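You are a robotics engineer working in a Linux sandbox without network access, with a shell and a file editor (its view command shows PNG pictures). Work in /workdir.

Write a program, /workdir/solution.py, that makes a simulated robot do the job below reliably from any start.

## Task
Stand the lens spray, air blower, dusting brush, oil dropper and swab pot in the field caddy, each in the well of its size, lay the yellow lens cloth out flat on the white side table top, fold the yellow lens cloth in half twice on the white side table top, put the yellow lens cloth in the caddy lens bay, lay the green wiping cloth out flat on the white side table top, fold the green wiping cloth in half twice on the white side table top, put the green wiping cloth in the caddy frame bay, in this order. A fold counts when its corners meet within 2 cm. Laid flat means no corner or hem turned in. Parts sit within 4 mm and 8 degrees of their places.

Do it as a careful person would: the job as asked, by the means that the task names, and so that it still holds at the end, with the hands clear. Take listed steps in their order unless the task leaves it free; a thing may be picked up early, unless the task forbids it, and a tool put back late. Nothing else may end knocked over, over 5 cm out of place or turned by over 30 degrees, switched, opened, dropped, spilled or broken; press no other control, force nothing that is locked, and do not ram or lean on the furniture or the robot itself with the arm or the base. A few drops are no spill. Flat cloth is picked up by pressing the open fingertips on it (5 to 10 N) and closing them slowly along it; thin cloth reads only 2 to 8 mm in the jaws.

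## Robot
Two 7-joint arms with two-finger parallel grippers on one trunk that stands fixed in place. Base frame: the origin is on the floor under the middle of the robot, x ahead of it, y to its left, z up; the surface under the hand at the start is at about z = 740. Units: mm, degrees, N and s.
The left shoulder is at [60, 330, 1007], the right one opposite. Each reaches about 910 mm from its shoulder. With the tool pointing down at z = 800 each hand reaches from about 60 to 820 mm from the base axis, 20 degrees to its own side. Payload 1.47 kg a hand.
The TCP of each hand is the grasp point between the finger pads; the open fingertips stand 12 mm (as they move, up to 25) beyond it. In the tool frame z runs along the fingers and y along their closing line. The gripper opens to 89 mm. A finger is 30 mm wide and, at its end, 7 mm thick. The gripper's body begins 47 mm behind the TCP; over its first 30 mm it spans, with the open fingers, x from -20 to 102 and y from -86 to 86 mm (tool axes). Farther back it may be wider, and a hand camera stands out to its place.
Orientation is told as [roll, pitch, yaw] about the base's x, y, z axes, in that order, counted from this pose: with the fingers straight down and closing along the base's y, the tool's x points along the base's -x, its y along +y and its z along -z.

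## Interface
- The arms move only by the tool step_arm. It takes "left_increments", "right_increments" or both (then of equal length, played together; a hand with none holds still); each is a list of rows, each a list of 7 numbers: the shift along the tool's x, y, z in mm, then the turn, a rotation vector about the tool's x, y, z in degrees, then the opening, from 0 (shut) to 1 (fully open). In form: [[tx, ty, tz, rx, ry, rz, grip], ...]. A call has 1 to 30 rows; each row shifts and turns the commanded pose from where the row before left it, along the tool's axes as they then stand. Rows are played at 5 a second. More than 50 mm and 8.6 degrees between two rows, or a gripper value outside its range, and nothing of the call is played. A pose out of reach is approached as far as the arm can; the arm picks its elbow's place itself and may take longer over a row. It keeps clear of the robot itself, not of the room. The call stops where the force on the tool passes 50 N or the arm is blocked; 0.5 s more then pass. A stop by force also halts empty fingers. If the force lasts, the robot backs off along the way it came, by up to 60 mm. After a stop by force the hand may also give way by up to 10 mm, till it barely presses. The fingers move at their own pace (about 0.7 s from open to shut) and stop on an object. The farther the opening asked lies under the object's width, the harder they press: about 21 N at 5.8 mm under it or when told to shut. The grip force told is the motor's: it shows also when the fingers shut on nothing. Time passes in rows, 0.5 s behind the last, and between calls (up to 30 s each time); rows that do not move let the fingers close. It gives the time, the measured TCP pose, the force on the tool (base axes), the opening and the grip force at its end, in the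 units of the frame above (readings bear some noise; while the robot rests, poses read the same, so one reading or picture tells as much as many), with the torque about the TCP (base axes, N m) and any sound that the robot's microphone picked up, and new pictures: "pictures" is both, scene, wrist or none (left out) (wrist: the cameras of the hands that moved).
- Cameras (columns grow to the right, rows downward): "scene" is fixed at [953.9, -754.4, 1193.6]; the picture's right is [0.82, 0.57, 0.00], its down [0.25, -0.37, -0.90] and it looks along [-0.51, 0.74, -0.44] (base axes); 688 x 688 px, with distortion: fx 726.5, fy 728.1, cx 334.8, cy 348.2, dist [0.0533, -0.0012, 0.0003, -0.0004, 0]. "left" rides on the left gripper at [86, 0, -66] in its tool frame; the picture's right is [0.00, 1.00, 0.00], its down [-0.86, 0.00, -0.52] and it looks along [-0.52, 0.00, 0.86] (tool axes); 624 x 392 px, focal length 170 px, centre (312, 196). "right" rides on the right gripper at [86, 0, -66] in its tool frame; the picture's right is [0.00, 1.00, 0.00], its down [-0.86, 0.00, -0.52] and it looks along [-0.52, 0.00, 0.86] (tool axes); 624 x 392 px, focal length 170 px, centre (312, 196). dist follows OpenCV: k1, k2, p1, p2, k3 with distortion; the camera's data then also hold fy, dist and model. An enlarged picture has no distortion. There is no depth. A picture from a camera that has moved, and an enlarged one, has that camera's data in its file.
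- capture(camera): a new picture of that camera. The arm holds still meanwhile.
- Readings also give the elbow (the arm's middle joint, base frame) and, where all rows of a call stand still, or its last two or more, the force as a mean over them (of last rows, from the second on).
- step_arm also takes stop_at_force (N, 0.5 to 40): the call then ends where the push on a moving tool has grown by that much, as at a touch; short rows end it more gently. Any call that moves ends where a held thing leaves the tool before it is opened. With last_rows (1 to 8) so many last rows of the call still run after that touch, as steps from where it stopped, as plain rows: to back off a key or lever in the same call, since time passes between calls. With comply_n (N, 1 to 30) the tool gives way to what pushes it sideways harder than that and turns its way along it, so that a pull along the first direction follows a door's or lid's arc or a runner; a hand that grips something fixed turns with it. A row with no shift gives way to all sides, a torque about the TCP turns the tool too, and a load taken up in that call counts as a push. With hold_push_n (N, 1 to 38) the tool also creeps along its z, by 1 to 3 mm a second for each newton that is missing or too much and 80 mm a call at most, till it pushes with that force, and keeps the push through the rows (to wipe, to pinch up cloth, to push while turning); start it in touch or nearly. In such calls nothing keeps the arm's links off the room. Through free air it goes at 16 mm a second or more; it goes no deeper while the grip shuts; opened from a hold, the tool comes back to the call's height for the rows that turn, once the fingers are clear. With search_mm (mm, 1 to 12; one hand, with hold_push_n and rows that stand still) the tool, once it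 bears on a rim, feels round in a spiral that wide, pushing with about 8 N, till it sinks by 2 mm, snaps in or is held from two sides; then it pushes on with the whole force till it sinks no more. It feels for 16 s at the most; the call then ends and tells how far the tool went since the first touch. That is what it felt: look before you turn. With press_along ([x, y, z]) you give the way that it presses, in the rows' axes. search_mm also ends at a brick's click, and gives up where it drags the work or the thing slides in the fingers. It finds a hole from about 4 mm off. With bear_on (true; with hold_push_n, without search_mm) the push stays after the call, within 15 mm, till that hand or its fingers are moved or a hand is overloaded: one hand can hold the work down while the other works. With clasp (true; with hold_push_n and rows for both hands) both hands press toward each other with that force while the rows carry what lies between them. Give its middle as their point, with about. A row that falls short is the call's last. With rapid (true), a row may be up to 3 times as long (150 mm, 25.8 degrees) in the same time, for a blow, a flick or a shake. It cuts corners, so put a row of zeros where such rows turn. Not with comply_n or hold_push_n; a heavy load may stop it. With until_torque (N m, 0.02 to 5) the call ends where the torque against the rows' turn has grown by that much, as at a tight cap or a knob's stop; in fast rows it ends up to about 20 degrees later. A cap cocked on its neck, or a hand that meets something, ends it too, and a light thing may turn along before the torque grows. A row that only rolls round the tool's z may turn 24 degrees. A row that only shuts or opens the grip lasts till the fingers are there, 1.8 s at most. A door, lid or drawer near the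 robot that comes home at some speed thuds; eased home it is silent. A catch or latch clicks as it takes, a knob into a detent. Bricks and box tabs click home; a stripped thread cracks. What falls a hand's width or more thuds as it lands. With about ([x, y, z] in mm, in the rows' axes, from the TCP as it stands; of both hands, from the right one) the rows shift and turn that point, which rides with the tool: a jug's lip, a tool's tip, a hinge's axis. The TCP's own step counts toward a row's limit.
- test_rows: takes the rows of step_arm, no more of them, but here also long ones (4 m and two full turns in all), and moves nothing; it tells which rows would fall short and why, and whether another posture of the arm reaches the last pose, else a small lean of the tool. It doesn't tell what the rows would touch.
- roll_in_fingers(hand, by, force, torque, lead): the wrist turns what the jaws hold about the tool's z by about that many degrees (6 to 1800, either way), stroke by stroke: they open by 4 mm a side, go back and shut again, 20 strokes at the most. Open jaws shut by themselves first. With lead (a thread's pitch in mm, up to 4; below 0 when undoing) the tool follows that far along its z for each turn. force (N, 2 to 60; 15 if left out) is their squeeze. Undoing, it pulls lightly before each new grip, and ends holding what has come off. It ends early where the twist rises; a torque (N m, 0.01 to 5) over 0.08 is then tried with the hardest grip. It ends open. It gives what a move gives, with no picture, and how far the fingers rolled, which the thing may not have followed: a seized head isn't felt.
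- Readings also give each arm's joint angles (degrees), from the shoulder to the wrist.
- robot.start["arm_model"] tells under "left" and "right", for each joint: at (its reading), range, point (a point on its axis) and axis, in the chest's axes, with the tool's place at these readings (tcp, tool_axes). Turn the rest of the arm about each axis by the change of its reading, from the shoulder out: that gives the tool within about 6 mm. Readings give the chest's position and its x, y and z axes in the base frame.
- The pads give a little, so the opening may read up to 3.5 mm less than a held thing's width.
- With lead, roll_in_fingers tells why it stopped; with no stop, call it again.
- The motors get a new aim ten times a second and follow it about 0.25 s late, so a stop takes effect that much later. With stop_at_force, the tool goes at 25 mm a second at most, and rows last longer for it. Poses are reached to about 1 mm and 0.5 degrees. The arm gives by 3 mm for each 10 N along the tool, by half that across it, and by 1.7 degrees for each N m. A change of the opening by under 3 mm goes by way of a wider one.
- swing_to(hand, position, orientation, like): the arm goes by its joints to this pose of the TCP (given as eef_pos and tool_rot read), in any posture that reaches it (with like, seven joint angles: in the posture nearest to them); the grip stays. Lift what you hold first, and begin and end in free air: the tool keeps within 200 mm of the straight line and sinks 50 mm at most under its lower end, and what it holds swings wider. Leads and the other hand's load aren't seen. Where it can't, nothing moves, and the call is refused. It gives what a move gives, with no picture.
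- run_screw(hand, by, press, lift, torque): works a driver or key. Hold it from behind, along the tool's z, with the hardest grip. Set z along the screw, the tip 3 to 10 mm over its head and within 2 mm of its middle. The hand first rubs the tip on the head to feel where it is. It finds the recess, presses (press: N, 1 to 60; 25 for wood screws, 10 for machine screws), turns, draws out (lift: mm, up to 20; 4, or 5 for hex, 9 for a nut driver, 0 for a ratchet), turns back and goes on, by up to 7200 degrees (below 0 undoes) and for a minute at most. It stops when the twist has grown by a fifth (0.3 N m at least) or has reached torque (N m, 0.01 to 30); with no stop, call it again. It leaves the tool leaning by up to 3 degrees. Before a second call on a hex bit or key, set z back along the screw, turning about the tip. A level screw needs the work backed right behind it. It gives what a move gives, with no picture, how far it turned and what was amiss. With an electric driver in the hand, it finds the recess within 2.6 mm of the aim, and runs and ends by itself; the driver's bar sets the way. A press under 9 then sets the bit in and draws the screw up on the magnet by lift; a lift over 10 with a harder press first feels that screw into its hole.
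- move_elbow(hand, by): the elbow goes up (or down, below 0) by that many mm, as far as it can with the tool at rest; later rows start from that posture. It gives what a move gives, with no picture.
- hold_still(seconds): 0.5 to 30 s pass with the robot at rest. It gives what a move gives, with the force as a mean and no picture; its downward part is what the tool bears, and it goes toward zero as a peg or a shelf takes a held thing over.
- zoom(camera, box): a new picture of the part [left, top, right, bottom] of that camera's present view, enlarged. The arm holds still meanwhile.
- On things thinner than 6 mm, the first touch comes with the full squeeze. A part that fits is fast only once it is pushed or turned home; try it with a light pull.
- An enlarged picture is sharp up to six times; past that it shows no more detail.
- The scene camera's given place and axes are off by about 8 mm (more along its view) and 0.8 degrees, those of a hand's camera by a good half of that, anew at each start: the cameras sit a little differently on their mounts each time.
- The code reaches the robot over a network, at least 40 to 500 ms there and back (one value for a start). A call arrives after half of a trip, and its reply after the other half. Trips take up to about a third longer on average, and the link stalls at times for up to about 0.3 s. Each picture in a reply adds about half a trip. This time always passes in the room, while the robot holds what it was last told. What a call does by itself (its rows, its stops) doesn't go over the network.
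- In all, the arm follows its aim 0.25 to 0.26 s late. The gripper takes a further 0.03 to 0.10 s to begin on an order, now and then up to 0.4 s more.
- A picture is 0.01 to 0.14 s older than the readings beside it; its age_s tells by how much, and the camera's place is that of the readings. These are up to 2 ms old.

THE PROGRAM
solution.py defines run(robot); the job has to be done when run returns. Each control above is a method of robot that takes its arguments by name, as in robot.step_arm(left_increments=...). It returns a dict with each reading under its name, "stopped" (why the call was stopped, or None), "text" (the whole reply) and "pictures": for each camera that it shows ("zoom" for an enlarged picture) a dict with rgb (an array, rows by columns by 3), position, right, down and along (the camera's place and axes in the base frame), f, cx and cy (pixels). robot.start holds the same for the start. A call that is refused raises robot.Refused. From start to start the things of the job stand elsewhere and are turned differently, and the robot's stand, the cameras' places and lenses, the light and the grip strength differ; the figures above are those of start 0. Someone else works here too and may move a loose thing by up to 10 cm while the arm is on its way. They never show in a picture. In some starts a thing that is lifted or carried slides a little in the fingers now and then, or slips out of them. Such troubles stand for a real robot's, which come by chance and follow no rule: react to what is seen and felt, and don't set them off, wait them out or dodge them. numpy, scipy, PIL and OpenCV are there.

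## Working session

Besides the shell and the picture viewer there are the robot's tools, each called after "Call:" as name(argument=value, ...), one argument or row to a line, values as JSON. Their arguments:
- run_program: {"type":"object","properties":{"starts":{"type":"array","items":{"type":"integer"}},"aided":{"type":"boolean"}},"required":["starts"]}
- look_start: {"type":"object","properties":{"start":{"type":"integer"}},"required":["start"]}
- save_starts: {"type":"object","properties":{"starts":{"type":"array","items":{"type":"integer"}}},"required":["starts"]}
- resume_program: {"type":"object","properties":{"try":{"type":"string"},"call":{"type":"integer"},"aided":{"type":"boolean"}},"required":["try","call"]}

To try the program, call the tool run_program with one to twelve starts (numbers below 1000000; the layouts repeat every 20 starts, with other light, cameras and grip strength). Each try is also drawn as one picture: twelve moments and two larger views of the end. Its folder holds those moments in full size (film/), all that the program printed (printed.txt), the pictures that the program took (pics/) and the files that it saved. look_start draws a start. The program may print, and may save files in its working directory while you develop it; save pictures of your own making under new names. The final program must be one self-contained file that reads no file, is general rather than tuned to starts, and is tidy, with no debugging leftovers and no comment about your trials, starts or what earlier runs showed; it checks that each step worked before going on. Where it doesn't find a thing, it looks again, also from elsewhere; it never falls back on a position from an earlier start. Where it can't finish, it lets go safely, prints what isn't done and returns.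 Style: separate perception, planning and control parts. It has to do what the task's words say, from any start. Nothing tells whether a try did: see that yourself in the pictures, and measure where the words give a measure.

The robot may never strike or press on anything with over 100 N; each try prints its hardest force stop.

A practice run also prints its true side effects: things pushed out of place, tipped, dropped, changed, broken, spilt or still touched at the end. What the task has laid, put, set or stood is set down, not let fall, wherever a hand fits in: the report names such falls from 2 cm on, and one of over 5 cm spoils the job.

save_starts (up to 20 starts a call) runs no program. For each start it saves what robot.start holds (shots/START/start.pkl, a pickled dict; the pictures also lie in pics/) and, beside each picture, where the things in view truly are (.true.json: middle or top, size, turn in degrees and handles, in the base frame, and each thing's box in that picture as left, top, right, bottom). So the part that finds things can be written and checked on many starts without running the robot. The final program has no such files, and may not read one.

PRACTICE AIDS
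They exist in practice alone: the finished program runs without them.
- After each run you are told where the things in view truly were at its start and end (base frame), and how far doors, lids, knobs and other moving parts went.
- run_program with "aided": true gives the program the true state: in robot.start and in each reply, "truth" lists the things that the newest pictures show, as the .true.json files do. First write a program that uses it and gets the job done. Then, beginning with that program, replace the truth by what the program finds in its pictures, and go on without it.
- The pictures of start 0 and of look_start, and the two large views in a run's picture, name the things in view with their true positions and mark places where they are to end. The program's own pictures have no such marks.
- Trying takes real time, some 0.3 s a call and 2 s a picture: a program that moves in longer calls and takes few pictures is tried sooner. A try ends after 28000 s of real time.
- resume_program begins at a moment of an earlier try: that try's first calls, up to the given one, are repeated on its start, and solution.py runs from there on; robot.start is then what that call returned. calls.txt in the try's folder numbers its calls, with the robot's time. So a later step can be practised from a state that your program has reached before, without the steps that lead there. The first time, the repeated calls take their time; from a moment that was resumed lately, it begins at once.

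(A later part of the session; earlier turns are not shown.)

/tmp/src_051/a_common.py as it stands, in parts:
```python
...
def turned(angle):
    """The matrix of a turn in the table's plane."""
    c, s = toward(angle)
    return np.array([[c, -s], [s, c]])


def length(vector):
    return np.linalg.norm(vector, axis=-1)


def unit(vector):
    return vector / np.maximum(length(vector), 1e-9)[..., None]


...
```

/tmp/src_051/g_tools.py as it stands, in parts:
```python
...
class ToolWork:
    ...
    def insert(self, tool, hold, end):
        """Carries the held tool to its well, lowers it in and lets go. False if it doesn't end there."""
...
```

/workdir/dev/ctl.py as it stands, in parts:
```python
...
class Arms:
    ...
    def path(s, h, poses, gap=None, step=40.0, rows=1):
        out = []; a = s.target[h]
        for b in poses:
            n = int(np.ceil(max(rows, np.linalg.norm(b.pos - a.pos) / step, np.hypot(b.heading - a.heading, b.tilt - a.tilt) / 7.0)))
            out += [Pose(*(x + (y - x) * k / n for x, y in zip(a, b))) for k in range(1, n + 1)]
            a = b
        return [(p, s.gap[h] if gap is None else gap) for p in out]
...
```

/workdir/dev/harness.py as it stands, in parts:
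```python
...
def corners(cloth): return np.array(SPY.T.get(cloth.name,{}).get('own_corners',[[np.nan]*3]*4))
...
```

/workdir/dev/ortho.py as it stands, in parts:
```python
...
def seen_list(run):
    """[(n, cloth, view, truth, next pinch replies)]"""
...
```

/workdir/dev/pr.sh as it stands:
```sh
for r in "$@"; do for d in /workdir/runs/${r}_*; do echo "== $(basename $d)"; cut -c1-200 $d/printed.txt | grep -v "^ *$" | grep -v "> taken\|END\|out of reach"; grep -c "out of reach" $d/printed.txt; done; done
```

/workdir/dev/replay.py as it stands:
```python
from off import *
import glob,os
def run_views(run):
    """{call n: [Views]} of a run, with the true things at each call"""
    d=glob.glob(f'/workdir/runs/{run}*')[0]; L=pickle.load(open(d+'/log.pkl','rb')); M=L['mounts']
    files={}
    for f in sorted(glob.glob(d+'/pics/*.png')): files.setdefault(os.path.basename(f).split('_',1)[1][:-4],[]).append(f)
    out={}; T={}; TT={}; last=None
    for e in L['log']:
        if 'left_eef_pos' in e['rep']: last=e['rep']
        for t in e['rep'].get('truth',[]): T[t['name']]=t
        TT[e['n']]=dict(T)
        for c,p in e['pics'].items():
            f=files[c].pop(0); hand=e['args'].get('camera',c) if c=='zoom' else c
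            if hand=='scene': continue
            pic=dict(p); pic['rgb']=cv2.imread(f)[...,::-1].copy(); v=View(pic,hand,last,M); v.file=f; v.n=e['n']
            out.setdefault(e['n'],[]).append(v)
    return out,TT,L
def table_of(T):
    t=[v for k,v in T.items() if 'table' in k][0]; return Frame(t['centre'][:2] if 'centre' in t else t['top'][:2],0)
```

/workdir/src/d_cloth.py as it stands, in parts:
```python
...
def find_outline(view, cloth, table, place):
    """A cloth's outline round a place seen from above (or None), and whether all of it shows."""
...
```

Call:
resume_program(
  try="071_start160",
  call=146,
  aided=true,
)

```text
start 160: the program ran to its end; ended at 313 s after 9 calls; force stops 0; side effects: lens cloth is still touched; picture: runs/077_start160/film.png
truly, at the start (base frame, mm): dusting brush middle [456.0, 71.0, 785.0], turned 96.0 degrees; lens spray middle [407.0, -5.0, 790.0], turned -105.0 degrees; oil dropper middle [397.0, 150.0, 772.0], turned -116.0 degrees; air blower middle [592.0, 2.0, 799.0], turned -49.0 degrees; swab pot middle [536.0, 107.0, 780.0], turned -38.0 degrees; yellow lens cloth middle [467.0, 313.0, 755.0], its own corners [[390.0, 346.0, 741.0], [441.0, 320.0, 741.0], [547.0, 216.0, 741.0], [405.0, 313.0, 760.0]], 27% lying open; white side table top top [610.0, 98.0, 740.0], turned -90.0 degrees; caddy lens bay top [444.0, -177.0, 744.0], turned -90.0 degrees; green wiping cloth middle [615.0, 322.0, 757.0], its own corners [[648.0, 371.0, 741.0], [671.0, 303.0, 742.0], [655.0, 305.0, 780.0], [521.0, 347.0, 741.0]], 26% lying open; caddy frame bay top [609.0, -177.0, 744.0], turned -90.0 degrees; field caddy middle [588.0, -177.0, 757.0], turned -90.0 degrees; stub aerial middle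 [545.0, -349.0, 795.0], turned -90.0 degrees; green key cap middle [383.0, -365.0, 775.0], turned -90.0 degrees; stub aerial middle [545.0, -393.0, 795.0], turned -90.0 degrees; round cell middle [433.0, -415.0, 781.0], turned -90.0 degrees; round cell middle [485.0, -415.0, 781.0], turned -90.0 degrees
truly, at the end (base frame, mm): dusting brush middle [714.0, -119.0, 789.0], turned 55.0 degrees; lens spray middle [715.0, -178.0, 793.0], turned -135.0 degrees; oil dropper middle [715.0, -238.0, 776.0], turned -162.0 degrees; air blower middle [779.0, -135.0, 803.0], turned -65.0 degrees; swab pot middle [780.0, -220.0, 784.0], turned -86.0 degrees; yellow lens cloth middle [465.0, -7.0, 744.0], its own corners [[364.0, 51.0, 743.0], [559.0, 53.0, 743.0], [567.0, 53.0, 741.0], [372.0, 50.0, 741.0]], 39% lying open; white side table top top [610.0, 98.0, 740.0], turned -90.0 degrees; caddy lens bay top [444.0, -180.0, 744.0], turned -90.0 degrees; green wiping cloth middle [615.0, 322.0, 757.0], its own corners [[648.0, 371.0, 741.0], [671.0, 303.0, 742.0], [655.0, 305.0, 780.0], [521.0, 347.0, 741.0]], 26% lying open; caddy frame bay top [609.0, -179.0, 744.0], turned -90.0 degrees; field caddy middle [588.0, -179.0, 757.0], turned -90.0 degrees; stub aerial middle [545.0, -349.0, 795.0], turned -90.0 degrees; green key cap middle [383.0, -365.0, 775.0], turned -90.0 degrees; stub aerial middle [545.0, -393.0, 795.0], turned -90.0 degrees; cell holder middle [465.0, -415.0, 771.0], turned -90.0 degrees; round cell middle [485.0, -415.0, 781.0], turned -90.0 degrees
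```

Call:
resume_program(
  try="071_start160",
  call=146,
  aided=true,
)

```text
start 160: the program ran to its end; ended at 308 s after 7 calls; force stops 0; side effects: lens cloth is still touched; picture: runs/078_start160/film.png
truly, at the start (base frame, mm): dusting brush middle [456.0, 71.0, 785.0], turned 96.0 degrees; lens spray middle [407.0, -5.0, 790.0], turned -105.0 degrees; oil dropper middle [397.0, 150.0, 772.0], turned -116.0 degrees; air blower middle [592.0, 2.0, 799.0], turned -49.0 degrees; swab pot middle [536.0, 107.0, 780.0], turned -38.0 degrees; yellow lens cloth middle [467.0, 313.0, 755.0], its own corners [[390.0, 346.0, 741.0], [441.0, 320.0, 741.0], [547.0, 216.0, 741.0], [405.0, 313.0, 760.0]], 27% lying open; white side table top top [610.0, 98.0, 740.0], turned -90.0 degrees; caddy lens bay top [444.0, -177.0, 744.0], turned -90.0 degrees; green wiping cloth middle [615.0, 322.0, 757.0], its own corners [[648.0, 371.0, 741.0], [671.0, 303.0, 742.0], [655.0, 305.0, 780.0], [521.0, 347.0, 741.0]], 26% lying open; caddy frame bay top [609.0, -177.0, 744.0], turned -90.0 degrees; field caddy middle [588.0, -177.0, 757.0], turned -90.0 degrees; stub aerial middle [545.0, -349.0, 795.0], turned -90.0 degrees; green key cap middle [383.0, -365.0, 775.0], turned -90.0 degrees; stub aerial middle [545.0, -393.0, 795.0], turned -90.0 degrees; round cell middle [433.0, -415.0, 781.0], turned -90.0 degrees; round cell middle [485.0, -415.0, 781.0], turned -90.0 degrees
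truly, at the end (base frame, mm): dusting brush middle [714.0, -119.0, 789.0], turned 55.0 degrees; lens spray middle [715.0, -178.0, 793.0], turned -135.0 degrees; oil dropper middle [715.0, -238.0, 776.0], turned -162.0 degrees; air blower middle [779.0, -135.0, 803.0], turned -65.0 degrees; swab pot middle [780.0, -220.0, 784.0], turned -86.0 degrees; yellow lens cloth middle [465.0, -9.0, 743.0], its own corners [[354.0, 47.0, 744.0], [572.0, 52.0, 742.0], [580.0, 47.0, 741.0], [361.0, 44.0, 741.0]], 43% lying open; white side table top top [610.0, 98.0, 740.0], turned -90.0 degrees; caddy lens bay top [444.0, -180.0, 744.0], turned -90.0 degrees; green wiping cloth middle [615.0, 322.0, 757.0], its own corners [[648.0, 371.0, 741.0], [671.0, 303.0, 742.0], [655.0, 305.0, 780.0], [521.0, 347.0, 741.0]], 26% lying open; caddy frame bay top [609.0, -179.0, 744.0], turned -90.0 degrees; field caddy middle [588.0, -179.0, 757.0], turned -90.0 degrees; stub aerial middle [545.0, -349.0, 795.0], turned -90.0 degrees; green key cap middle [383.0, -365.0, 775.0], turned -90.0 degrees; stub aerial middle [545.0, -393.0, 795.0], turned -90.0 degrees; cell holder middle [465.0, -415.0, 771.0], turned -90.0 degrees; round cell middle [485.0, -415.0, 781.0], turned -90.0 degrees
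```

```bash
cd /workdir; sh dev/pr.sh 074 075 076 077 078 | grep -v "untwist\|SEEN"
```

```text
== 074_start160
[7 t313 r64] MOVED (6.00 56.00 -25 -15 12 5 0) (2.80 3.20) [[26,-2],[-18,-6],[-17,-5],[25,-2]]
0
== 075_start160
[7 t319 r94] MOVED (16.00 56.00 -25 -15 12 5 0) (3.20 2.80) [[37,6],[-20,-2],[-21,1],[46,4]]
0
== 076_start160
[7 t312 r67] MOVED (10.00 56.00 -8 -30 -4 5 0) (3.00 2.80) [[27,3],[-21,-1],[-15,-3],[25,3]]
0
== 077_start160
[9 t313 r48] MOVED (10.00 56.00 -25 -15 16 5 1) (3.30 5.10) [[28,2],[-25,-2],[-24,4],[28,3]]
0
== 078_start160
[7 t308 r29] MOVED (10.00 38.00 -20 -20 12 2.50 0) (2.00 2.40) [[18,-2],[-12,-3],[-11,-2],[17,-3]]
0
```

```bash
cd /workdir; cat > /tmp/f1.py <<'E'
import sys; sys.path.insert(0,'/workdir/dev')
from ortho import *
for r in sys.argv[1:]:
  for d in sorted(glob.glob(f'/workdir/runs/{r}*')):
    N=[int(l[1:].split()[0]) for l in open(d+'/printed.txt') if 'STEP halve' in l]
    if not N: continue
    S=seen_list(os.path.basename(d))
    for i,e in enumerate(S):
        if e['n'] not in N: continue
        f=S[i-1]; C=np.array(f['T']['own_corners'])[:,:2]; H=np.array(e['T']['own_corners'])[:,:2]
        P=[np.array(f['pinch'][1][h+'_eef_pos'][:2]) for h in HANDS]; P0=[np.array(f['pinch'][0][h+'_eef_pos'][:2]) for h in HANDS]
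        u=unit(P[1]-P[0]); v=turned(90)@u; L=np.c_[(C-P[0])@u,(C-P[0])@v]
        idx=lambda a,b:int(np.argmax((L-L.mean(0))@(a,b)))
        nl,nr,fl,fr=idx(-1,1),idx(-1,-1),idx(1,1),idx(1,-1)
        o,_=find_outline(f['view'],f['cloth'],f['table'],np.r_[C.mean(0),742]); K=o.corners(); K=np.c_[(K-P[0])@u,(K-P[0])@v]; K=K[[length(K-L[j]).argmin() for j in range(4)]]
        # left half ends on top (+y side); top minus bottom
        print(d[-3:],f['cloth'].colour[0],'len near %3.0f far %3.0f'%(L[nl,1]-L[nr,1],L[fl,1]-L[fr,1]),'pred dy n %4.0f f %4.0f dx n %4.0f f %4.0f'%(L[nl,1]+L[nr,1],L[fl,1]+L[fr,1],L[nl,0]-L[nr,0],L[fl,0]-L[fr,0]),
          '| seen dy %4.0f %4.0f'%(K[nl,1]+K[nr,1],K[fl,1]+K[fr,1]),'| got dy n %4.0f f %4.0f dx n %4.0f f %4.0f'%(H[nl,1]-H[nr,1],H[fl,1]-H[fr,1],H[nl,0]-H[nr,0],H[fl,0]-H[fr,0]),'drift',np.round([(a-b)@v for a,b in zip(P,P0)],1))
E
python3 /tmp/f1.py 071
```

```text
153 y len near 253 far 238 pred dy n   -0 f   16 dx n    3 f    5 | seen dy   -1    9 | got dy n    4 f   48 dx n   -4 f    0 drift [-0.6  1.7]
153 g len near 238 far 251 pred dy n    4 f   -2 dx n    1 f    3 | seen dy    2   -1 | got dy n    5 f    7 dx n    2 f   -1 drift [-0.4  1.6]
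154 y len near 252 far 232 pred dy n   -8 f   -6 dx n    0 f    4 | seen dy   -0   -2 | got dy n    0 f   -4 dx n    4 f    1 drift [-0.5  0.1]
155 y len near 255 far 237 pred dy n    5 f   -8 dx n    7 f    2 | seen dy    3   -7 | got dy n   12 f   -1 dx n    6 f    2 drift [-0.3 -0.3]
156 y len near 220 far 242 pred dy n    0 f   10 dx n    2 f    4 | seen dy   -1    0 | got dy n   14 f    7 dx n    7 f    6 drift [0.3 0.9]
156 y len near 253 far 229 pred dy n    4 f    2 dx n   -4 f   -2 | seen dy    0   -1 | got dy n    5 f   18 dx n  -10 f  -10 drift [-0.2  0.5]
157 y len near 254 far 237 pred dy n    5 f    6 dx n   -0 f    4 | seen dy    1    4 | got dy n    3 f    2 dx n    3 f    4 drift [-0.3  0.6]
157 g len near 252 far 241 pred dy n    8 f    1 dx n    2 f   -3 | seen dy    0    2 | got dy n    7 f    5 dx n    0 f   -2 drift [0.  0.4]
158 y len near 252 far 237 pred dy n    3 f    6 dx n   -5 f   -0 | seen dy    3   -5 | got dy n   -1 f   13 dx n  -13 f   -8 drift [0.1 0.2]
158 y len near 249 far 236 pred dy n   -3 f  -15 dx n   -9 f    3 | seen dy    1  -11 | got dy n    5 f    2 dx n   -8 f   -3 drift [-0.4  1.2]
158 g len near 254 far 215 pred dy n    1 f    2 dx n   -9 f   -6 | seen dy    0    8 | got dy n    6 f   -4 dx n   -5 f  -12 drift [-0.4  0.8]
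159 y len near 242 far 237 pred dy n   -7 f    0 dx n    0 f   13 | seen dy   -6   18 | got dy n   -1 f    0 dx n   14 f    4 drift [ 0.5 -0. ]
159 g len near 252 far 238 pred dy n    2 f    7 dx n   -4 f   -0 | seen dy   -4    0 | got dy n    7 f    5 dx n    0 f    1 drift [-0.2  1.1]
160 y len near 248 far 238 pred dy n   -3 f   -2 dx n  -16 f    1 | seen dy    0   -6 | got dy n    2 f    6 dx n   -8 f   -7 drift [-0.   0.5]
160 g len near 240 far 225 pred dy n    8 f   18 dx n   -7 f   55 | seen dy   -1   12 | got dy n    4 f   22 dx n    0 f    9 drift [0.8 0.2]
```

```bash
cd /workdir; wc -l src/*; cat src/h_cloths.py
```

```text
   161 src/a_common.py
   193 src/b_view.py
   273 src/c_things.py
   133 src/d_cloth.py
   347 src/e_plan.py
   190 src/e_plan2.py
   181 src/f_arms.py
   342 src/g_tools.py
   240 src/h_cloths.py
    31 src/i_job.py
  2091 total


# ======================================================================================
# Control: laying out, folding and stowing the cloths
# ======================================================================================

FOLDING_TRIES, LAYING_TRIES = 4, 12


class ClothWork:
    """Every move hangs a cloth from the fingers and lays it down along a slope, so that it trails flat."""

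    def __init__(self, arms, lookout):
        self.arms, self.lookout, self.scene = arms, lookout, lookout.scene
        self.random = np.random.default_rng(0)
        self.place, self.missed = None, []

    def stow(self, cloth):
        """Lays a cloth flat, folds it twice and puts it in its bay; begins anew where a step miscarries."""
        self.place = self.scene.heaps.pop(cloth).frame.origin
        outline = self.look(cloth)
        for _ in range(FOLDING_TRIES):
            outline = self.lay_flat(cloth, outline)
            for step, worked in ((self.halve, Outline.is_halved), (self.quarter, Outline.is_quartered),
                                 (self.even_corners, Outline.is_quartered),
                                 (self.put_in_bay, lambda seen: self.in_bay(cloth, seen))):
                outline, done = self.attempt(cloth, step, outline)
                note('STEP', step.__name__, done, worked(outline))
                if not (done and worked(outline)):
                    break
            else:
                return
        raise Trouble(f"the {cloth.name} did not keep its folds")

    def look(self, cloth):
        outline = self.lookout.cloth_outline(cloth, self.place)
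        self.place = outline.middle
        note('SEEN', cloth.colour, outline.area, outline.size, outline.corner_gaps(), true_state(cloth), spreads(cloth))
        return outline

    def attempt(self, cloth, step, outline):
        """Does a step, again if its pinch came up empty. Gives the new outline and whether it was done."""
        for _ in range(3):
            done = step(cloth, outline)
            outline = self.look(cloth)
            if done:
                break
        return outline, done

    def lay_flat(self, cloth, outline):
        """Hangs the cloth out by two corners, or draws it out by one to bare some, until it lies flat."""
        memory, stuck = Memory([], []), True
        for count in range(LAYING_TRIES):

            def luck():
                return self.random.uniform(0.0, np.clip(0.3 * (count - 5), 0.01, 1.0))

            pair = not stuck and plan_pair(outline, self.scene, memory, luck)
            pinches = pair or plan_single(outline, self.scene, memory, luck)
            if pinches is None:
                raise Trouble(f"the {cloth.name} lies out of reach")
            if not self.pinch(pinches):
                memory.missed.extend(pinches[hand].pose.pos[:2] for hand in self.missed)
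                outline = self.look(cloth)
                continue
            memory = Memory((self.hang_out if pair else self.draw_out)(outline, pinches), [])
            before, outline = outline, self.look(cloth)
            if outline.is_flat():
                return outline
            stuck = bool(pair) and outline.area < min(0.6 * CLOTH_SIDE ** 2, 1.12 * before.area)
        raise Trouble(f"the {cloth.name} could not be laid flat")

    def empty(self, hands):
        return [hand for hand in hands if self.arms.opening(hand) < 0.85]

    def held(self, hands):
        return {hand: self.arms.pose[hand] for hand in hands}

    def move(self, *keys, **options):
        """Takes the hands through these sets of poses, and on to the last if the cloth slips on the way."""
        routes = {hand: [key[hand] for key in keys] for hand in keys[0]}
        for _ in range(3):
            stopped = self.arms.follow(routes, eased=True, **options)
            if not stopped or "left the tool" not in stopped:
                return
            routes = {hand: route[-1:] for hand, route in routes.items()}

    def press_on(self, pinches, push):
        """Sets the open fingertips down. False if the hands don't get there."""
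        arms, gap = self.arms, next(iter(pinches.values())).gap
        if len(pinches) == 1:
            self.lookout.free_hand(*pinches)
        arms.follow({hand: [arms.lifted(hand, 900), within_reach(hand, raised(pinch.pose, 900))]
                     for hand, pinch in pinches.items()}, gap=gap)
        arms.follow({hand: [raised(pinch.pose, 810), raised(pinch.pose, pinch.pose.pos[2] + 18), pinch.pose]
                     for hand, pinch in pinches.items()}, rest=1)
        if not all(arms.reached(hand, pinch.pose) for hand, pinch in pinches.items()):
            note('  not reached', [arms.position(hand) - pinch.pose.pos for hand, pinch in pinches.items()])
            return False
        arms.set_gaps(pinches, gap, 3, hold_push_n=push)
        return True

    def pinch(self, pinches, push=7.0):
        """Gathers cloth between the fingers. False, and up again, unless each hand has got some."""
        arms, gap, self.missed = self.arms, next(iter(pinches.values())).gap, list(pinches)
        if not self.press_on(pinches, push):
            return False
        for _ in range(3):
            wide = max(map(arms.opening, pinches))
            gaps = [*np.linspace(wide, 8, int(wide / 5) + 1)[1:], 0.0, 0.0, 0.0, 0.0]
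            arms.play({hand: [(shifted_by(arms.pose[hand], pinch.anchor * (wide - max(each, 2)) / 2), each)
                              for each in gaps] for hand, pinch in pinches.items()}, hold_push_n=push)
            if max(map(arms.opening, pinches)) < 6.0:
                break
            note('  late', [arms.opening(hand) for hand in pinches])
        note('  pinched', [(arms.opening(hand), arms.position(hand)) for hand in pinches])
        self.missed = self.empty(pinches)
        if not self.missed:
            return True
        note('  not pinched')
        self.release(pinches, gap)
        return False

    def release(self, hands, gap, spread=0.0):
        """Opens the fingers and lifts them. With spread 1, only the outer fingers of two hands move."""
        arms, poses = self.arms, self.held(hands)
        middle = middle_of(poses)
        note('  release', [(arms.opening(hand), arms.position(hand)) for hand in hands])
        arms.play({hand: [(shifted_by(pose, spread * unit(pose.pos[:2] - middle) * each / 2), each)
                          for each in (gap / 3, gap * 2 / 3, gap, gap)] for hand, pose in poses.items()})
        arms.follow({hand: [raised(arms.pose[hand], arms.pose[hand].pos[2] + 50)] for hand in hands}, step=25)

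    def pat(self, pose):
        """Presses down, with the shut fingers of the right hand, what they have just gathered."""
        self.arms.go("right", raised(pose, 815), raised(pose, 795), gap=0.0, rest=2)
        self.arms.go("right", raised(pose, 762), stop_at_force=4.0)
        self.arms.go("right", raised(pose, 830))

    def draw_out(self, outline, pinches):
        """Lifts a heap by one tip and lays it, tip first, across the lane. Gives where that ends up."""
        (hand, pinch), near = next(iter(pinches.items())), lane_place(self.scene, 30, 310)
        start, end = near + (((10, 200), (260, -80)) if hand == "left" else ((20, -100), (270, 60)))
        while reach_margin(hand, pose_at(end, 820, bearing(end - SHOULDER[hand][:2]))) < 25:
            start, end = start - (10, 0), end - (10, 0)
        poses = self.held(pinches)
        heading = pinch.pose.heading + bearing(start - end) - bearing(pinch.anchor)
        turn = easy_heading(hand, (start + end) / 2, heading) - poses[hand].heading
        self.move(carried(poses, (poses[hand].pos[:2] + outline.middle) / 2, max(900, poses[hand].pos[2])),
                  carried(poses, (outline.middle + start) / 2, 1060, turn / 2),
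                  carried(poses, start, 1130, turn), rest=1)
        self.move(carried(poses, start + 0.1 * (end - start), 1090, turn),
                  carried(poses, end + 0.1 * (start - end), 790, turn), carried(poses, end, LAID_Z, turn))
        self.release(pinches, CORNER_GAP)
        self.place = (start + end) / 2
        return [end]

    def hang_out(self, outline, pinches):
        """Lifts a cloth by two tips, draws the hem between them taut and lays it along the lane.
        Gives where they end up."""
        arms, poses = self.arms, self.held(HANDS)
        left, right = (poses[hand].pos[:2] for hand in HANDS)
        middle, turn = (left + right) / 2, wrap(90 - bearing(left - right))
        away = trails_toward_robot(outline, left, right)
        run = edge_run(self.scene, 235, 300) if away else homeward_run(self.scene)
        start = lane_place(self.scene, 60, 340) if away else run[0][0]
        self.move(carried(poses, (middle + outline.middle) / 2, 880, 0.2 * turn, tilted=1.0),
                  carried(poses, middle + 0.7 * (start - middle), 1020, 0.7 * turn, tilted=0.6),
                  carried(poses, start, 1040, turn), rest=2)
        taut = carried(poses, start, 1040, turn, max(230, length(left - right)))
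        arms.follow({hand: [pose] for hand, pose in taut.items()}, step=3, stop_at_force=2.0)
        span = length((arms.position("left") - arms.position("right"))[:2]) - 6
        note('  span', length(left - right), span, turn, 'away' if away else 'home', [arms.opening(hand) for hand in HANDS])
        holding = [hand for hand in HANDS if hand not in self.empty(HANDS)]
        if len(holding) == 1:
            self.lookout.free_hand(*holding)
            return self.draw_out(outline, {hand: pinches[hand] for hand in holding})
        self.move(*(carried(poses, place + (0, max(span / 2 - 90, 0)), z, turn, span) for place, z in run))
        held = [arms.position(hand)[:2] for hand in HANDS]
        self.release(HANDS, CORNER_GAP, spread=1.0)
        self.place = run[-1][0] + 110 * unit(start - run[-1][0])
        return held

    def halve(self, cloth, outline):
        """Lifts the cloth by its middle line, so that its halves hang together, and lays it down."""
        if not self.pinch(plan_halving(outline)):
            return False
        poses, run = self.held(HANDS), halving_run(self.scene)
        turn = -poses["right"].heading
        self.move(*(carried(poses, place, z, share * turn, tilted=1.0) for place, z, share in
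                    ((middle_of(poses), 850, 0), (middle_of(poses), 905, 0.5), (*run[0], 1))), step=30, rest=2)
        note('  hangs', hang_state(self.arms))
        self.move(*(carried(poses, place, z, turn, tilted=1.0) for place, z in run[1:]), step=30)
        self.release(HANDS, 20.0)
        self.place = run[-1][0] + (0, 60)
        return True

    def quarter(self, cloth, outline):
        """Folds the halved cloth in the same way across, and draws it up over the table's edge."""
        if not self.pinch(plan_quartering(outline), push=6.0):
            return False
        poses, run = self.held(HANDS), [(place - (0, 75), z) for place, z in edge_run(self.scene, 140, 200)]
        turn = 90 - poses["left"].heading
        self.move(moved(poses, middle_of(poses), 850), moved(poses, middle_of(poses), 930, turn / 2),
                  moved(poses, *run[0], turn), step=36, rest=2)
        note('  hangs', hang_state(self.arms))
        self.move(*(moved(poses, place, max(z, 773), turn) for place, z in run[1:]), step=30)
        self.release(HANDS, 20.0)
        self.place = run[-1][0] - (60, 0)
        return True

    def even_corners(self, cloth, outline):
        """Nudges the quartered cloth's loose corners together from both sides."""
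        pinches = plan_clamping(outline, 80.0, 5.0)
        note('  tip', pinches['right'].pose, corners(cloth).mean(0))
        if not self.press_on(pinches, 3.0):
            return False
        self.arms.set_gaps(pinches, 24.0, 10, hold_push_n=3.0)
        self.release(pinches, 80.0)
        note('  unpatted', true_now(self.arms, cloth))
        self.pat(pinches["right"].pose)
        return True

    def put_in_bay(self, cloth, outline):
        """Lifts the quartered cloth by its four loose corners, which so stay together, into its bay."""
        pinches = plan_clamping(outline, 76.0, 25.0, tilt=25.0)
        note('  tip', pinches['right'].pose, corners(cloth).mean(0))
        if not self.pinch(pinches, push=5.0):
            return False
        lift, run = plan_bay_run(self.scene, cloth, self.arms.pose["right"]._replace(tilt=0.0))
        self.move(*({"right": pose} for pose in lift), rest=3)
        self.move(*({"right": pose} for pose in run), step=32)
        self.release(["right"], 18.0)
        note('  unpatted', true_now(self.arms, cloth))
        self.pat(shifted_by(run[-1], -18 * toward(run[-1].heading)))
        self.place = self.scene.caddy.to_base(cloth.bay)
        return True

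    def in_bay(self, cloth, outline):
        inside = abs(self.scene.caddy.to_local(outline.rim) - cloth.bay) < BAY_SIZE / 2 + 10
        return bool(inside.all()) and outline.is_quartered()
```

```bash
cd /workdir; cat src/e_plan2.py src/d_cloth.py
```

```text
# ======================================================================================
# Planning: the cloths' ways
# ======================================================================================

LAID_Z = 772.0  # the TCP's height with shut fingertips just over the table
CORNER_GAP = 32.0

# Where a hand pinches: its pose, the jaws' gap, and the way toward the finger that stays in place.
Pinch = namedtuple("Pinch", "pose gap anchor")
# Where a cloth was let go last, and where pinches have come up empty since.
Memory = namedtuple("Memory", "held missed")


def pinch_at(xy, heading, gap, anchor=(0.0, 0.0), floor=0.0, tilt=0.0):
    """A pinch whose fingertips bear on this place; tilted ones do so with a corner."""
    ahead, down = turned(-tilt) @ (-13 * np.sign(tilt), fingertip(gap))
    pose = pose_at(xy - ahead * toward(heading), TABLE_Z + floor + down + 7, heading, tilt)
    return Pinch(pose, gap, np.array(anchor))


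def lane_place(scene, past=0.0, least=-np.inf):
    """A place in the free strip beside the caddy, along which the cloths are laid: so far past the
    table's near edge, and at least so far ahead of the robot."""
    caddy_side = scene.caddy.to_base(box_corners(CADDY_SIZE))[:, 1].max()
    near_edge = scene.table.to_base((-TABLE_SIZE[0] / 2, 0))[0]
    return np.array([max(near_edge + past, least), caddy_side + 162])


def within_reach(hand, pose, tilts=(0, 10, -10, 20, -20, 30, -30, 40)):
    """The pose, tilted by as little more as brings it within reach, or else nearest to that."""
    return max((pose._replace(tilt=pose.tilt + tilt) for tilt in tilts),
               key=lambda trial: min(reach_margin(hand, trial), 8))


def pinches_near(hand, outline, tip, line, heading, margin, scene):
    """The pinch nearest to a tip that has both fingertips on the cloth, the inner one along `line`
    from the outer one: at each tilt at which the hand can get there, the most upright first."""
    finger = (CORNER_GAP / 2 + 3.5) * toward(line)
    spots = outline.points[length(outline.points - tip) < 70]
    spots = spots[(np.minimum(outline.depth(spots + finger), outline.depth(spots - finger)) >= margin)
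                  & over_table(scene.table, spots, 25)]
    if not len(spots):
        return []
    spot = spots[length(spots - tip).argmin()]
    if spot[1] > scene.table.origin[1] + TABLE_SIZE[1] / 2 - 95:
        return []
    in_caddy = (abs(scene.caddy.to_local(spot)) < CADDY_SIZE / 2).all()
    pinch, blocks = pinch_at(spot, heading, CORNER_GAP, toward(line), CADDY_FLOOR * in_caddy), scene.blocks()
    poses = [pinch.pose._replace(tilt=tilt) for tilt in (0, 10, -10, 20, -20, 30, -30)]
    return [pinch._replace(pose=pose) for pose in poses
            if reach_margin(hand, pose) >= 8 and clearance(pose, CORNER_GAP, blocks) >= 6]


def is_near(tip, places):
    return any(length(tip.place - place) < 55 for place in places)


def tip_worth(tip, memory):
    """The log of the odds that a tip is a corner that can be pinched."""
    return np.log(tip.likely + 0.02) - sum(1.5 * is_near(tip, [place]) for place in memory.missed)


def pair_worth(outline, a, b, memory):
    """The log of the odds that two tips are neighbouring corners; less if they have just been held."""
    span, along = length(a.place - b.place), unit(b.place - a.place)
    across = (outline.points[::7] - a.place) @ turned(90) @ along
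    beyond = min((across > 8).mean(), (across < -8).mean())
    facing = max(a.inward @ along, -b.inward @ along)
    again = is_near(a, memory.held) and is_near(b, memory.held)
    return (tip_worth(a, memory) + tip_worth(b, memory) + (min(span, CLOTH_SIDE) - 165) / 60 - again
            - 0.3 * max(span - CLOTH_SIDE - 8, 0) - 8 * beyond - 5 * max(facing - 0.87, 0))


def trails_toward_robot(outline, left, right):
    """Whether a cloth held at these places trails toward the robot once the hands stand side by side."""
    return (outline.middle - left) @ turned(90) @ (left - right) > 0


def plan_pair(outline, scene, memory, luck):
    """A Pinch for each hand, at the two tips by which the cloth is best hung out, or None."""
    heaped, choices = outline.area < 0.5 * CLOTH_SIDE ** 2, []
    for left, right in itertools.permutations(outline.tips(), 2):
        heading, worth = wrap(bearing(left.place - right.place) - 90), pair_worth(outline, left, right, memory)
        if abs(heading) < 110 and length(left.place - right.place) > 130 and (worth > -1.6 or not heaped):
            worth += trails_toward_robot(outline, left.place, right.place) - abs(heading) / 250
            choices.append((worth + luck(), heading, left.place, right.place))
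    for worth, heading, left, right in sorted(choices, key=lambda choice: -choice[0]):
        options = [pinches_near(hand, outline, tip, heading + side, heading, 13 if heaped else 9, scene)
                   for hand, tip, side in (("left", left, -90), ("right", right, 90))]
        for pair in sorted(itertools.product(*options), key=lambda two: sum(one.pose.tilt ** 2 for one in two)):
            if arms_apart({hand: pinch.pose for hand, pinch in zip(HANDS, pair)}):
                note('  pair', left, right, worth, 'best', max(c[0] for c in choices), 'h', heading, [p.pose.tilt for p in pair])
                return dict(zip(HANDS, pair))
    return None


def plan_single(outline, scene, memory, luck):
    """A Pinch for one hand, at a tip of the cloth if one can be got at, else farther in, or None."""
    tips = sorted(outline.tips(), key=lambda tip: is_near(tip, memory.held) - tip_worth(tip, memory) - luck())
    inner = sorted(outline.points[::max(outline.area // 12, 1)], key=lambda _: luck())
    for tip in tips + [Tip(place, outline.middle - place, 0.0) for place in inner]:
        for turn, hand in itertools.product((0, 45, -45, 90), HANDS):
            line = bearing(tip.inward) + turn
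            heading = easy_heading(hand, tip.place, line + 90, 180)
            for pinch in pinches_near(hand, outline, tip.place, line, heading, 13, scene):
                note('  single', hand, tip.place)
                return {hand: pinch}
    return None


def middle_of(poses):
    return np.mean([pose.pos[:2] for pose in poses.values()], axis=0)


def moved(poses, middle, z, turn=0.0):
    """The poses of hands that hold a cloth, moved as one to have their middle there, and turned."""
    return {hand: pose_at(middle + turned(turn) @ (pose.pos[:2] - middle_of(poses)), z, pose.heading + turn, pose.tilt)
            for hand, pose in poses.items()}


def carried(poses, middle, z, turn=0.0, span=None, tilted=0.0):
    """The hands moved, set this far apart, and left with this share of their tilt or as much as their
    reach needs. Close hands lean their wrists apart."""
    result = {}
    for hand, pose in moved(poses, middle, z, turn).items():
        arm = pose.pos[:2] - middle if span is None else unit(pose.pos[:2] - middle) * span / 2
        roll = -unit(arm) @ toward(pose.heading + 90) * (1 - tilted) * np.clip((80 - length(arm)) / 3, 0, 12)
        result[hand] = within_reach(hand, pose_at(middle + arm, z, pose.heading, tilted * pose.tilt, roll))
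    return result


def edge_run(scene, drop, end):
    """The places and heights by which a cloth that hangs `drop` under the TCP is let down beside the
    table and drawn up over its edge, to `end` past that. The edge combs its corners out behind it."""
    low = TABLE_Z + drop - 70
    stations = ((-35, TABLE_Z + drop + 50), (-35, low), (20, max(low - 40, 805)), (0.75 * drop, 793), (end, LAID_Z - 2))
    return [(lane_place(scene, past), z) for past, z in stations]


def homeward_run(scene):
    """The places and heights by which a hanging cloth is laid toward the robot. The run begins nearly
    level, so that the hem is drawn out behind."""
    end = lane_place(scene, 30, 345)
    stations = ((700 - end[0], 1040), (700 - end[0], 995), (265, 965), (40, 785), (0, LAID_Z - 2))
    return [(end + (before, 0), z) for before, z in stations]


def plan_halving(outline):
    """Pinches at the middles of a flat cloth's near and far edges."""
    near, far = outline.middle_line(0.0)
    inward, heading = 14.0 * unit(far - near), bearing(far - near)
    tilt = within_reach("right", pose_at(far - inward, 905, heading), (0, 10, 15, 20)).tilt
    return {"left": pinch_at(near + inward, heading, 34.0, tilt=tilt / 2),
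            "right": pinch_at(far - inward, heading, 34.0, tilt=tilt)}


def halving_run(scene):
    """The places and heights by which a cloth that hangs by its middle line is laid toward the caddy."""
    end = lane_place(scene, 148, 450) - (0, 140)
    return [(end + (0, before), z) for before, z in ((200, 905), (200, 886), (128, 862), (30, 787), (0, LAID_Z - 2))]


def plan_quartering(outline):
    """Pinches at the middles of a halved cloth's long edges. The wrists lean apart."""
    fold, hems = outline.middle_line(90.0)
    across = unit(hems - fold)
    return {"left": pinch_at(hems - 12 * across, bearing(across), 56.0, tilt=-25),
            "right": pinch_at(fold + 10 * across, bearing(-across), 56.0, tilt=-15)}


def plan_clamping(outline, gap, depth, tilt=0.0):
    """A pinch with a finger on each side of a quartered cloth's loose corners, on its near left."""
    tip, inward = outline.corner_toward(toward(135))
    return {"right": pinch_at(tip + depth * inward, bearing(inward), gap, tilt=tilt)}


def run_to(end, way, stations):
    """Poses on the way to an end pose, at stations given as (distance before the end, height)."""
    return [raised(shifted_by(end, -before * toward(way)), z) for before, z in stations]


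def plan_bay_run(scene, cloth, pose):
    """The lift by the loose corners, and the run that lays the cloth along the diagonal of its bay."""
    way = scene.caddy.angle - 47
    lift = run_to(pose, pose.heading + 180, ((30, 830), (110, 945), (110, 1000)))
    run = run_to(pose_at(scene.caddy.to_base(cloth.bay) + 47 * toward(way), 0, way + 180), way,
                 ((170, 1000), (170, 970), (165, 935), (135, 895), (20, 795), (0, 776)))
    return lift + run[:2], run[2:]


# ======================================================================================
# Perception: the cloths
# ======================================================================================

# A point that juts out of an outline, the way in from it, and how likely it is a bare corner of the cloth.
Tip = namedtuple("Tip", "place inward likely")


class Outline:
    """The shape that a cloth shows from above, with its brightness, on a 1 mm grid from `origin` on."""

    def __init__(self, contour, grey, origin):
        self.mask = cv2.drawContours(np.zeros(grey.shape, np.uint8), [contour], 0, 1, -1)
        self.grey, self.origin, self.rim = grey, origin, contour[:, 0, ::-1] + origin
        self.points = np.argwhere(self.mask) + origin
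        self.middle, self.area = self.points.mean(axis=0), len(self.points)
        self._depths = cv2.distanceTransform(self.mask, cv2.DIST_L2, 5)
        box = cv2.minAreaRect(self.rim.astype(np.float32))
        self.box, self.size = cv2.boxPoints(box).astype(float), np.sort(box[1])

    def _at(self, image, points):
        cells = np.moveaxis(np.asarray(points) - self.origin, -1, 0)
        return ndimage.map_coordinates(image, cells, order=1)

    def depth(self, points):
        """How far inside the outline each point lies."""
        return self._at(self._depths, points)

    def openings(self, radius):
        """The outline's inner angle at each point of its rim, judged within this radius."""
        disc = (length(plane_grid((-radius,) * 2, (radius + 1,) * 2, 1.0, 0.0)) <= radius) * 1.0
        return 360 * self._at(cv2.filter2D(self.mask.astype(np.float32), -1, disc / disc.sum()), self.rim)

    def creases(self, points):
        """How fast the cloth's brightness changes at these points, in per cent a millimetre."""
        inner = (self._depths > 3.5).astype(np.float32)
        light, weight = (cv2.GaussianBlur(image, (0, 0), 2.5) for image in (np.log(self.grey + 4) * inner, inner))
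        return 100 * self._at(np.hypot(*np.gradient(light / np.maximum(weight, 1e-3))), points)

    def tips(self):
        """A bare corner is square and evenly lit; where a fold juts out, a crease runs into the tip."""
        near, far = self.openings(16), self.openings(36)
        inner = self.points[self.depth(self.points) > 5]
        jutting, creases, tips = 165.0 - (near + far) / 2, self.creases(inner), []
        while jutting.max() > 0 and len(tips) < 10:
            index = jutting.argmax()
            place = self.rim[index]
            close = creases[length(inner - place) < 18]
            doubt = (0.067 * (abs(near[index] - 100) + abs(far[index] - 94))
                     + 0.8 * np.log(np.percentile(close, 90) + 0.1 if len(close) > 5 else 4.0))
            inward = unit(self.points[length(self.points - place) < 30].mean(axis=0) - place)
            tips.append(Tip(place, inward, float(1 / (1 + np.exp(doubt - 3.2)))))
            jutting[length(self.rim - place) < 40] = 0.0
        return tips

    def corners(self):
        """Where the sides meet, if each goes on as it runs some way short of the corner."""
        corners = []
        for index, corner in enumerate(self.box):
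            ways = unit(self.box[[index - 1, index - 3]] - corner)
            rim = (self.rim - corner) @ ways.T
            lines = []
            for along, inward in (rim.T, rim.T[::-1]):
                side = (along > 40) & (along < 125) & (inward < self.size[0] / 2)
                lines.append(np.polyfit(along[side], inward[side], 1) if side.sum() > 9 else (0, 0))
            (slope_a, offset_a), (slope_b, offset_b) = np.clip(lines, (-0.2, 0), (0.2, 30))
            corners.append(corner + np.linalg.solve([[-slope_a, 1], [1, -slope_b]],
                                                    [offset_a, offset_b]) @ ways)
        return np.array(corners)

    def corner_gaps(self):
        """How much is missing of each corner."""
        corners = self.corners()
        return length(self.rim[:, None] - corners).min(axis=0) * (self.depth(corners) == 0)

    def middle_line(self, way):
        """The two ends of the line that halves the outline and runs most nearly along this bearing."""
        middles = (self.box + np.roll(self.box, 1, axis=0)) / 2
        middle = middles.mean(axis=0)
        along = max(unit(middles - middle), key=lambda each: each @ toward(way))
        ends = (self.rim[abs((self.rim - middle) @ turned(90) @ along) < 25] - middle) @ along
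        return [middle + np.median(ends[side * ends > 0]) * along for side in (-1, 1)]

    def corner_toward(self, way):
        """The tip of the corner that points most nearly this way, and the diagonal from it inward."""
        index = (self.box @ way).argmax()
        inward = unit(self.box[index - 2] - self.box[index])
        along = self.points @ inward
        end = self.points[along < along.min() + 20].mean(axis=0)
        return end + (along.min() + 3 - end @ inward) * inward, inward

    def is_flat(self):
        return (self.size[0] > CLOTH_SIDE - 10 and self.area > 0.925 * CLOTH_SIDE ** 2
                and self.corner_gaps().max() < 12)

    def is_halved(self):
        return (abs(self.size - (CLOTH_SIDE / 2, CLOTH_SIDE)).max() < 14
                and self.area > 0.92 * self.size.prod())

    def is_quartered(self):
        return abs(self.size - CLOTH_SIDE / 2).max() < 22 and self.area > 0.8 * self.size.prod()


def over_table(table, points, margin):
    return (abs(table.to_local(points)) < TABLE_SIZE / 2 - margin).all(axis=-1)


def find_cloth(views, cloth, table):
    """Roughly where a cloth lies on the table, as its middle and radius, or None."""
    points = table_grid(table, TABLE_Z + 10)
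    seen = sum(view.sample(view.free, points) for view in views)
    votes = sum(view.sample(view.paint(cloth.colour) * view.free, points) for view in views)
    labels, count = ndimage.label(votes > 0.5 * np.maximum(seen, 1.0))
    patch = max((points[labels == label, :2] for label in range(1, count + 1)), key=len, default=[])
    if len(patch) < 120:
        return None
    return patch.mean(axis=0), float(np.percentile(length(patch - patch.mean(axis=0)), 90))


def find_outline(view, cloth, table, place):
    """A cloth's outline round a place seen from above (or None), and whether all of it shows."""
    grid = plane_grid(place[:2] - 330, place[:2] + 330, 1.0, place[2])
    mask = (view.sample(view.paint(cloth.colour), grid) > 0.5) & over_table(table, grid, -20)
    mask = cv2.morphologyEx(mask.astype(np.uint8), cv2.MORPH_CLOSE, np.ones((3, 3)))
    contours, _ = cv2.findContours(mask, cv2.RETR_EXTERNAL, cv2.CHAIN_APPROX_NONE)
    contour = max(contours, key=cv2.contourArea, default=None)
    if contour is None or cv2.contourArea(contour) < 2000:
        return None, False
    shown = ndimage.binary_erosion(view.sample(view.free, grid) > 0.99, np.ones((7, 7)))
    whole = bool(shown[contour[:, 0, 1], contour[:, 0, 0]].all())
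    return Outline(contour, view.sample(view.grey, grid), grid[0, 0, :2]), whole
```

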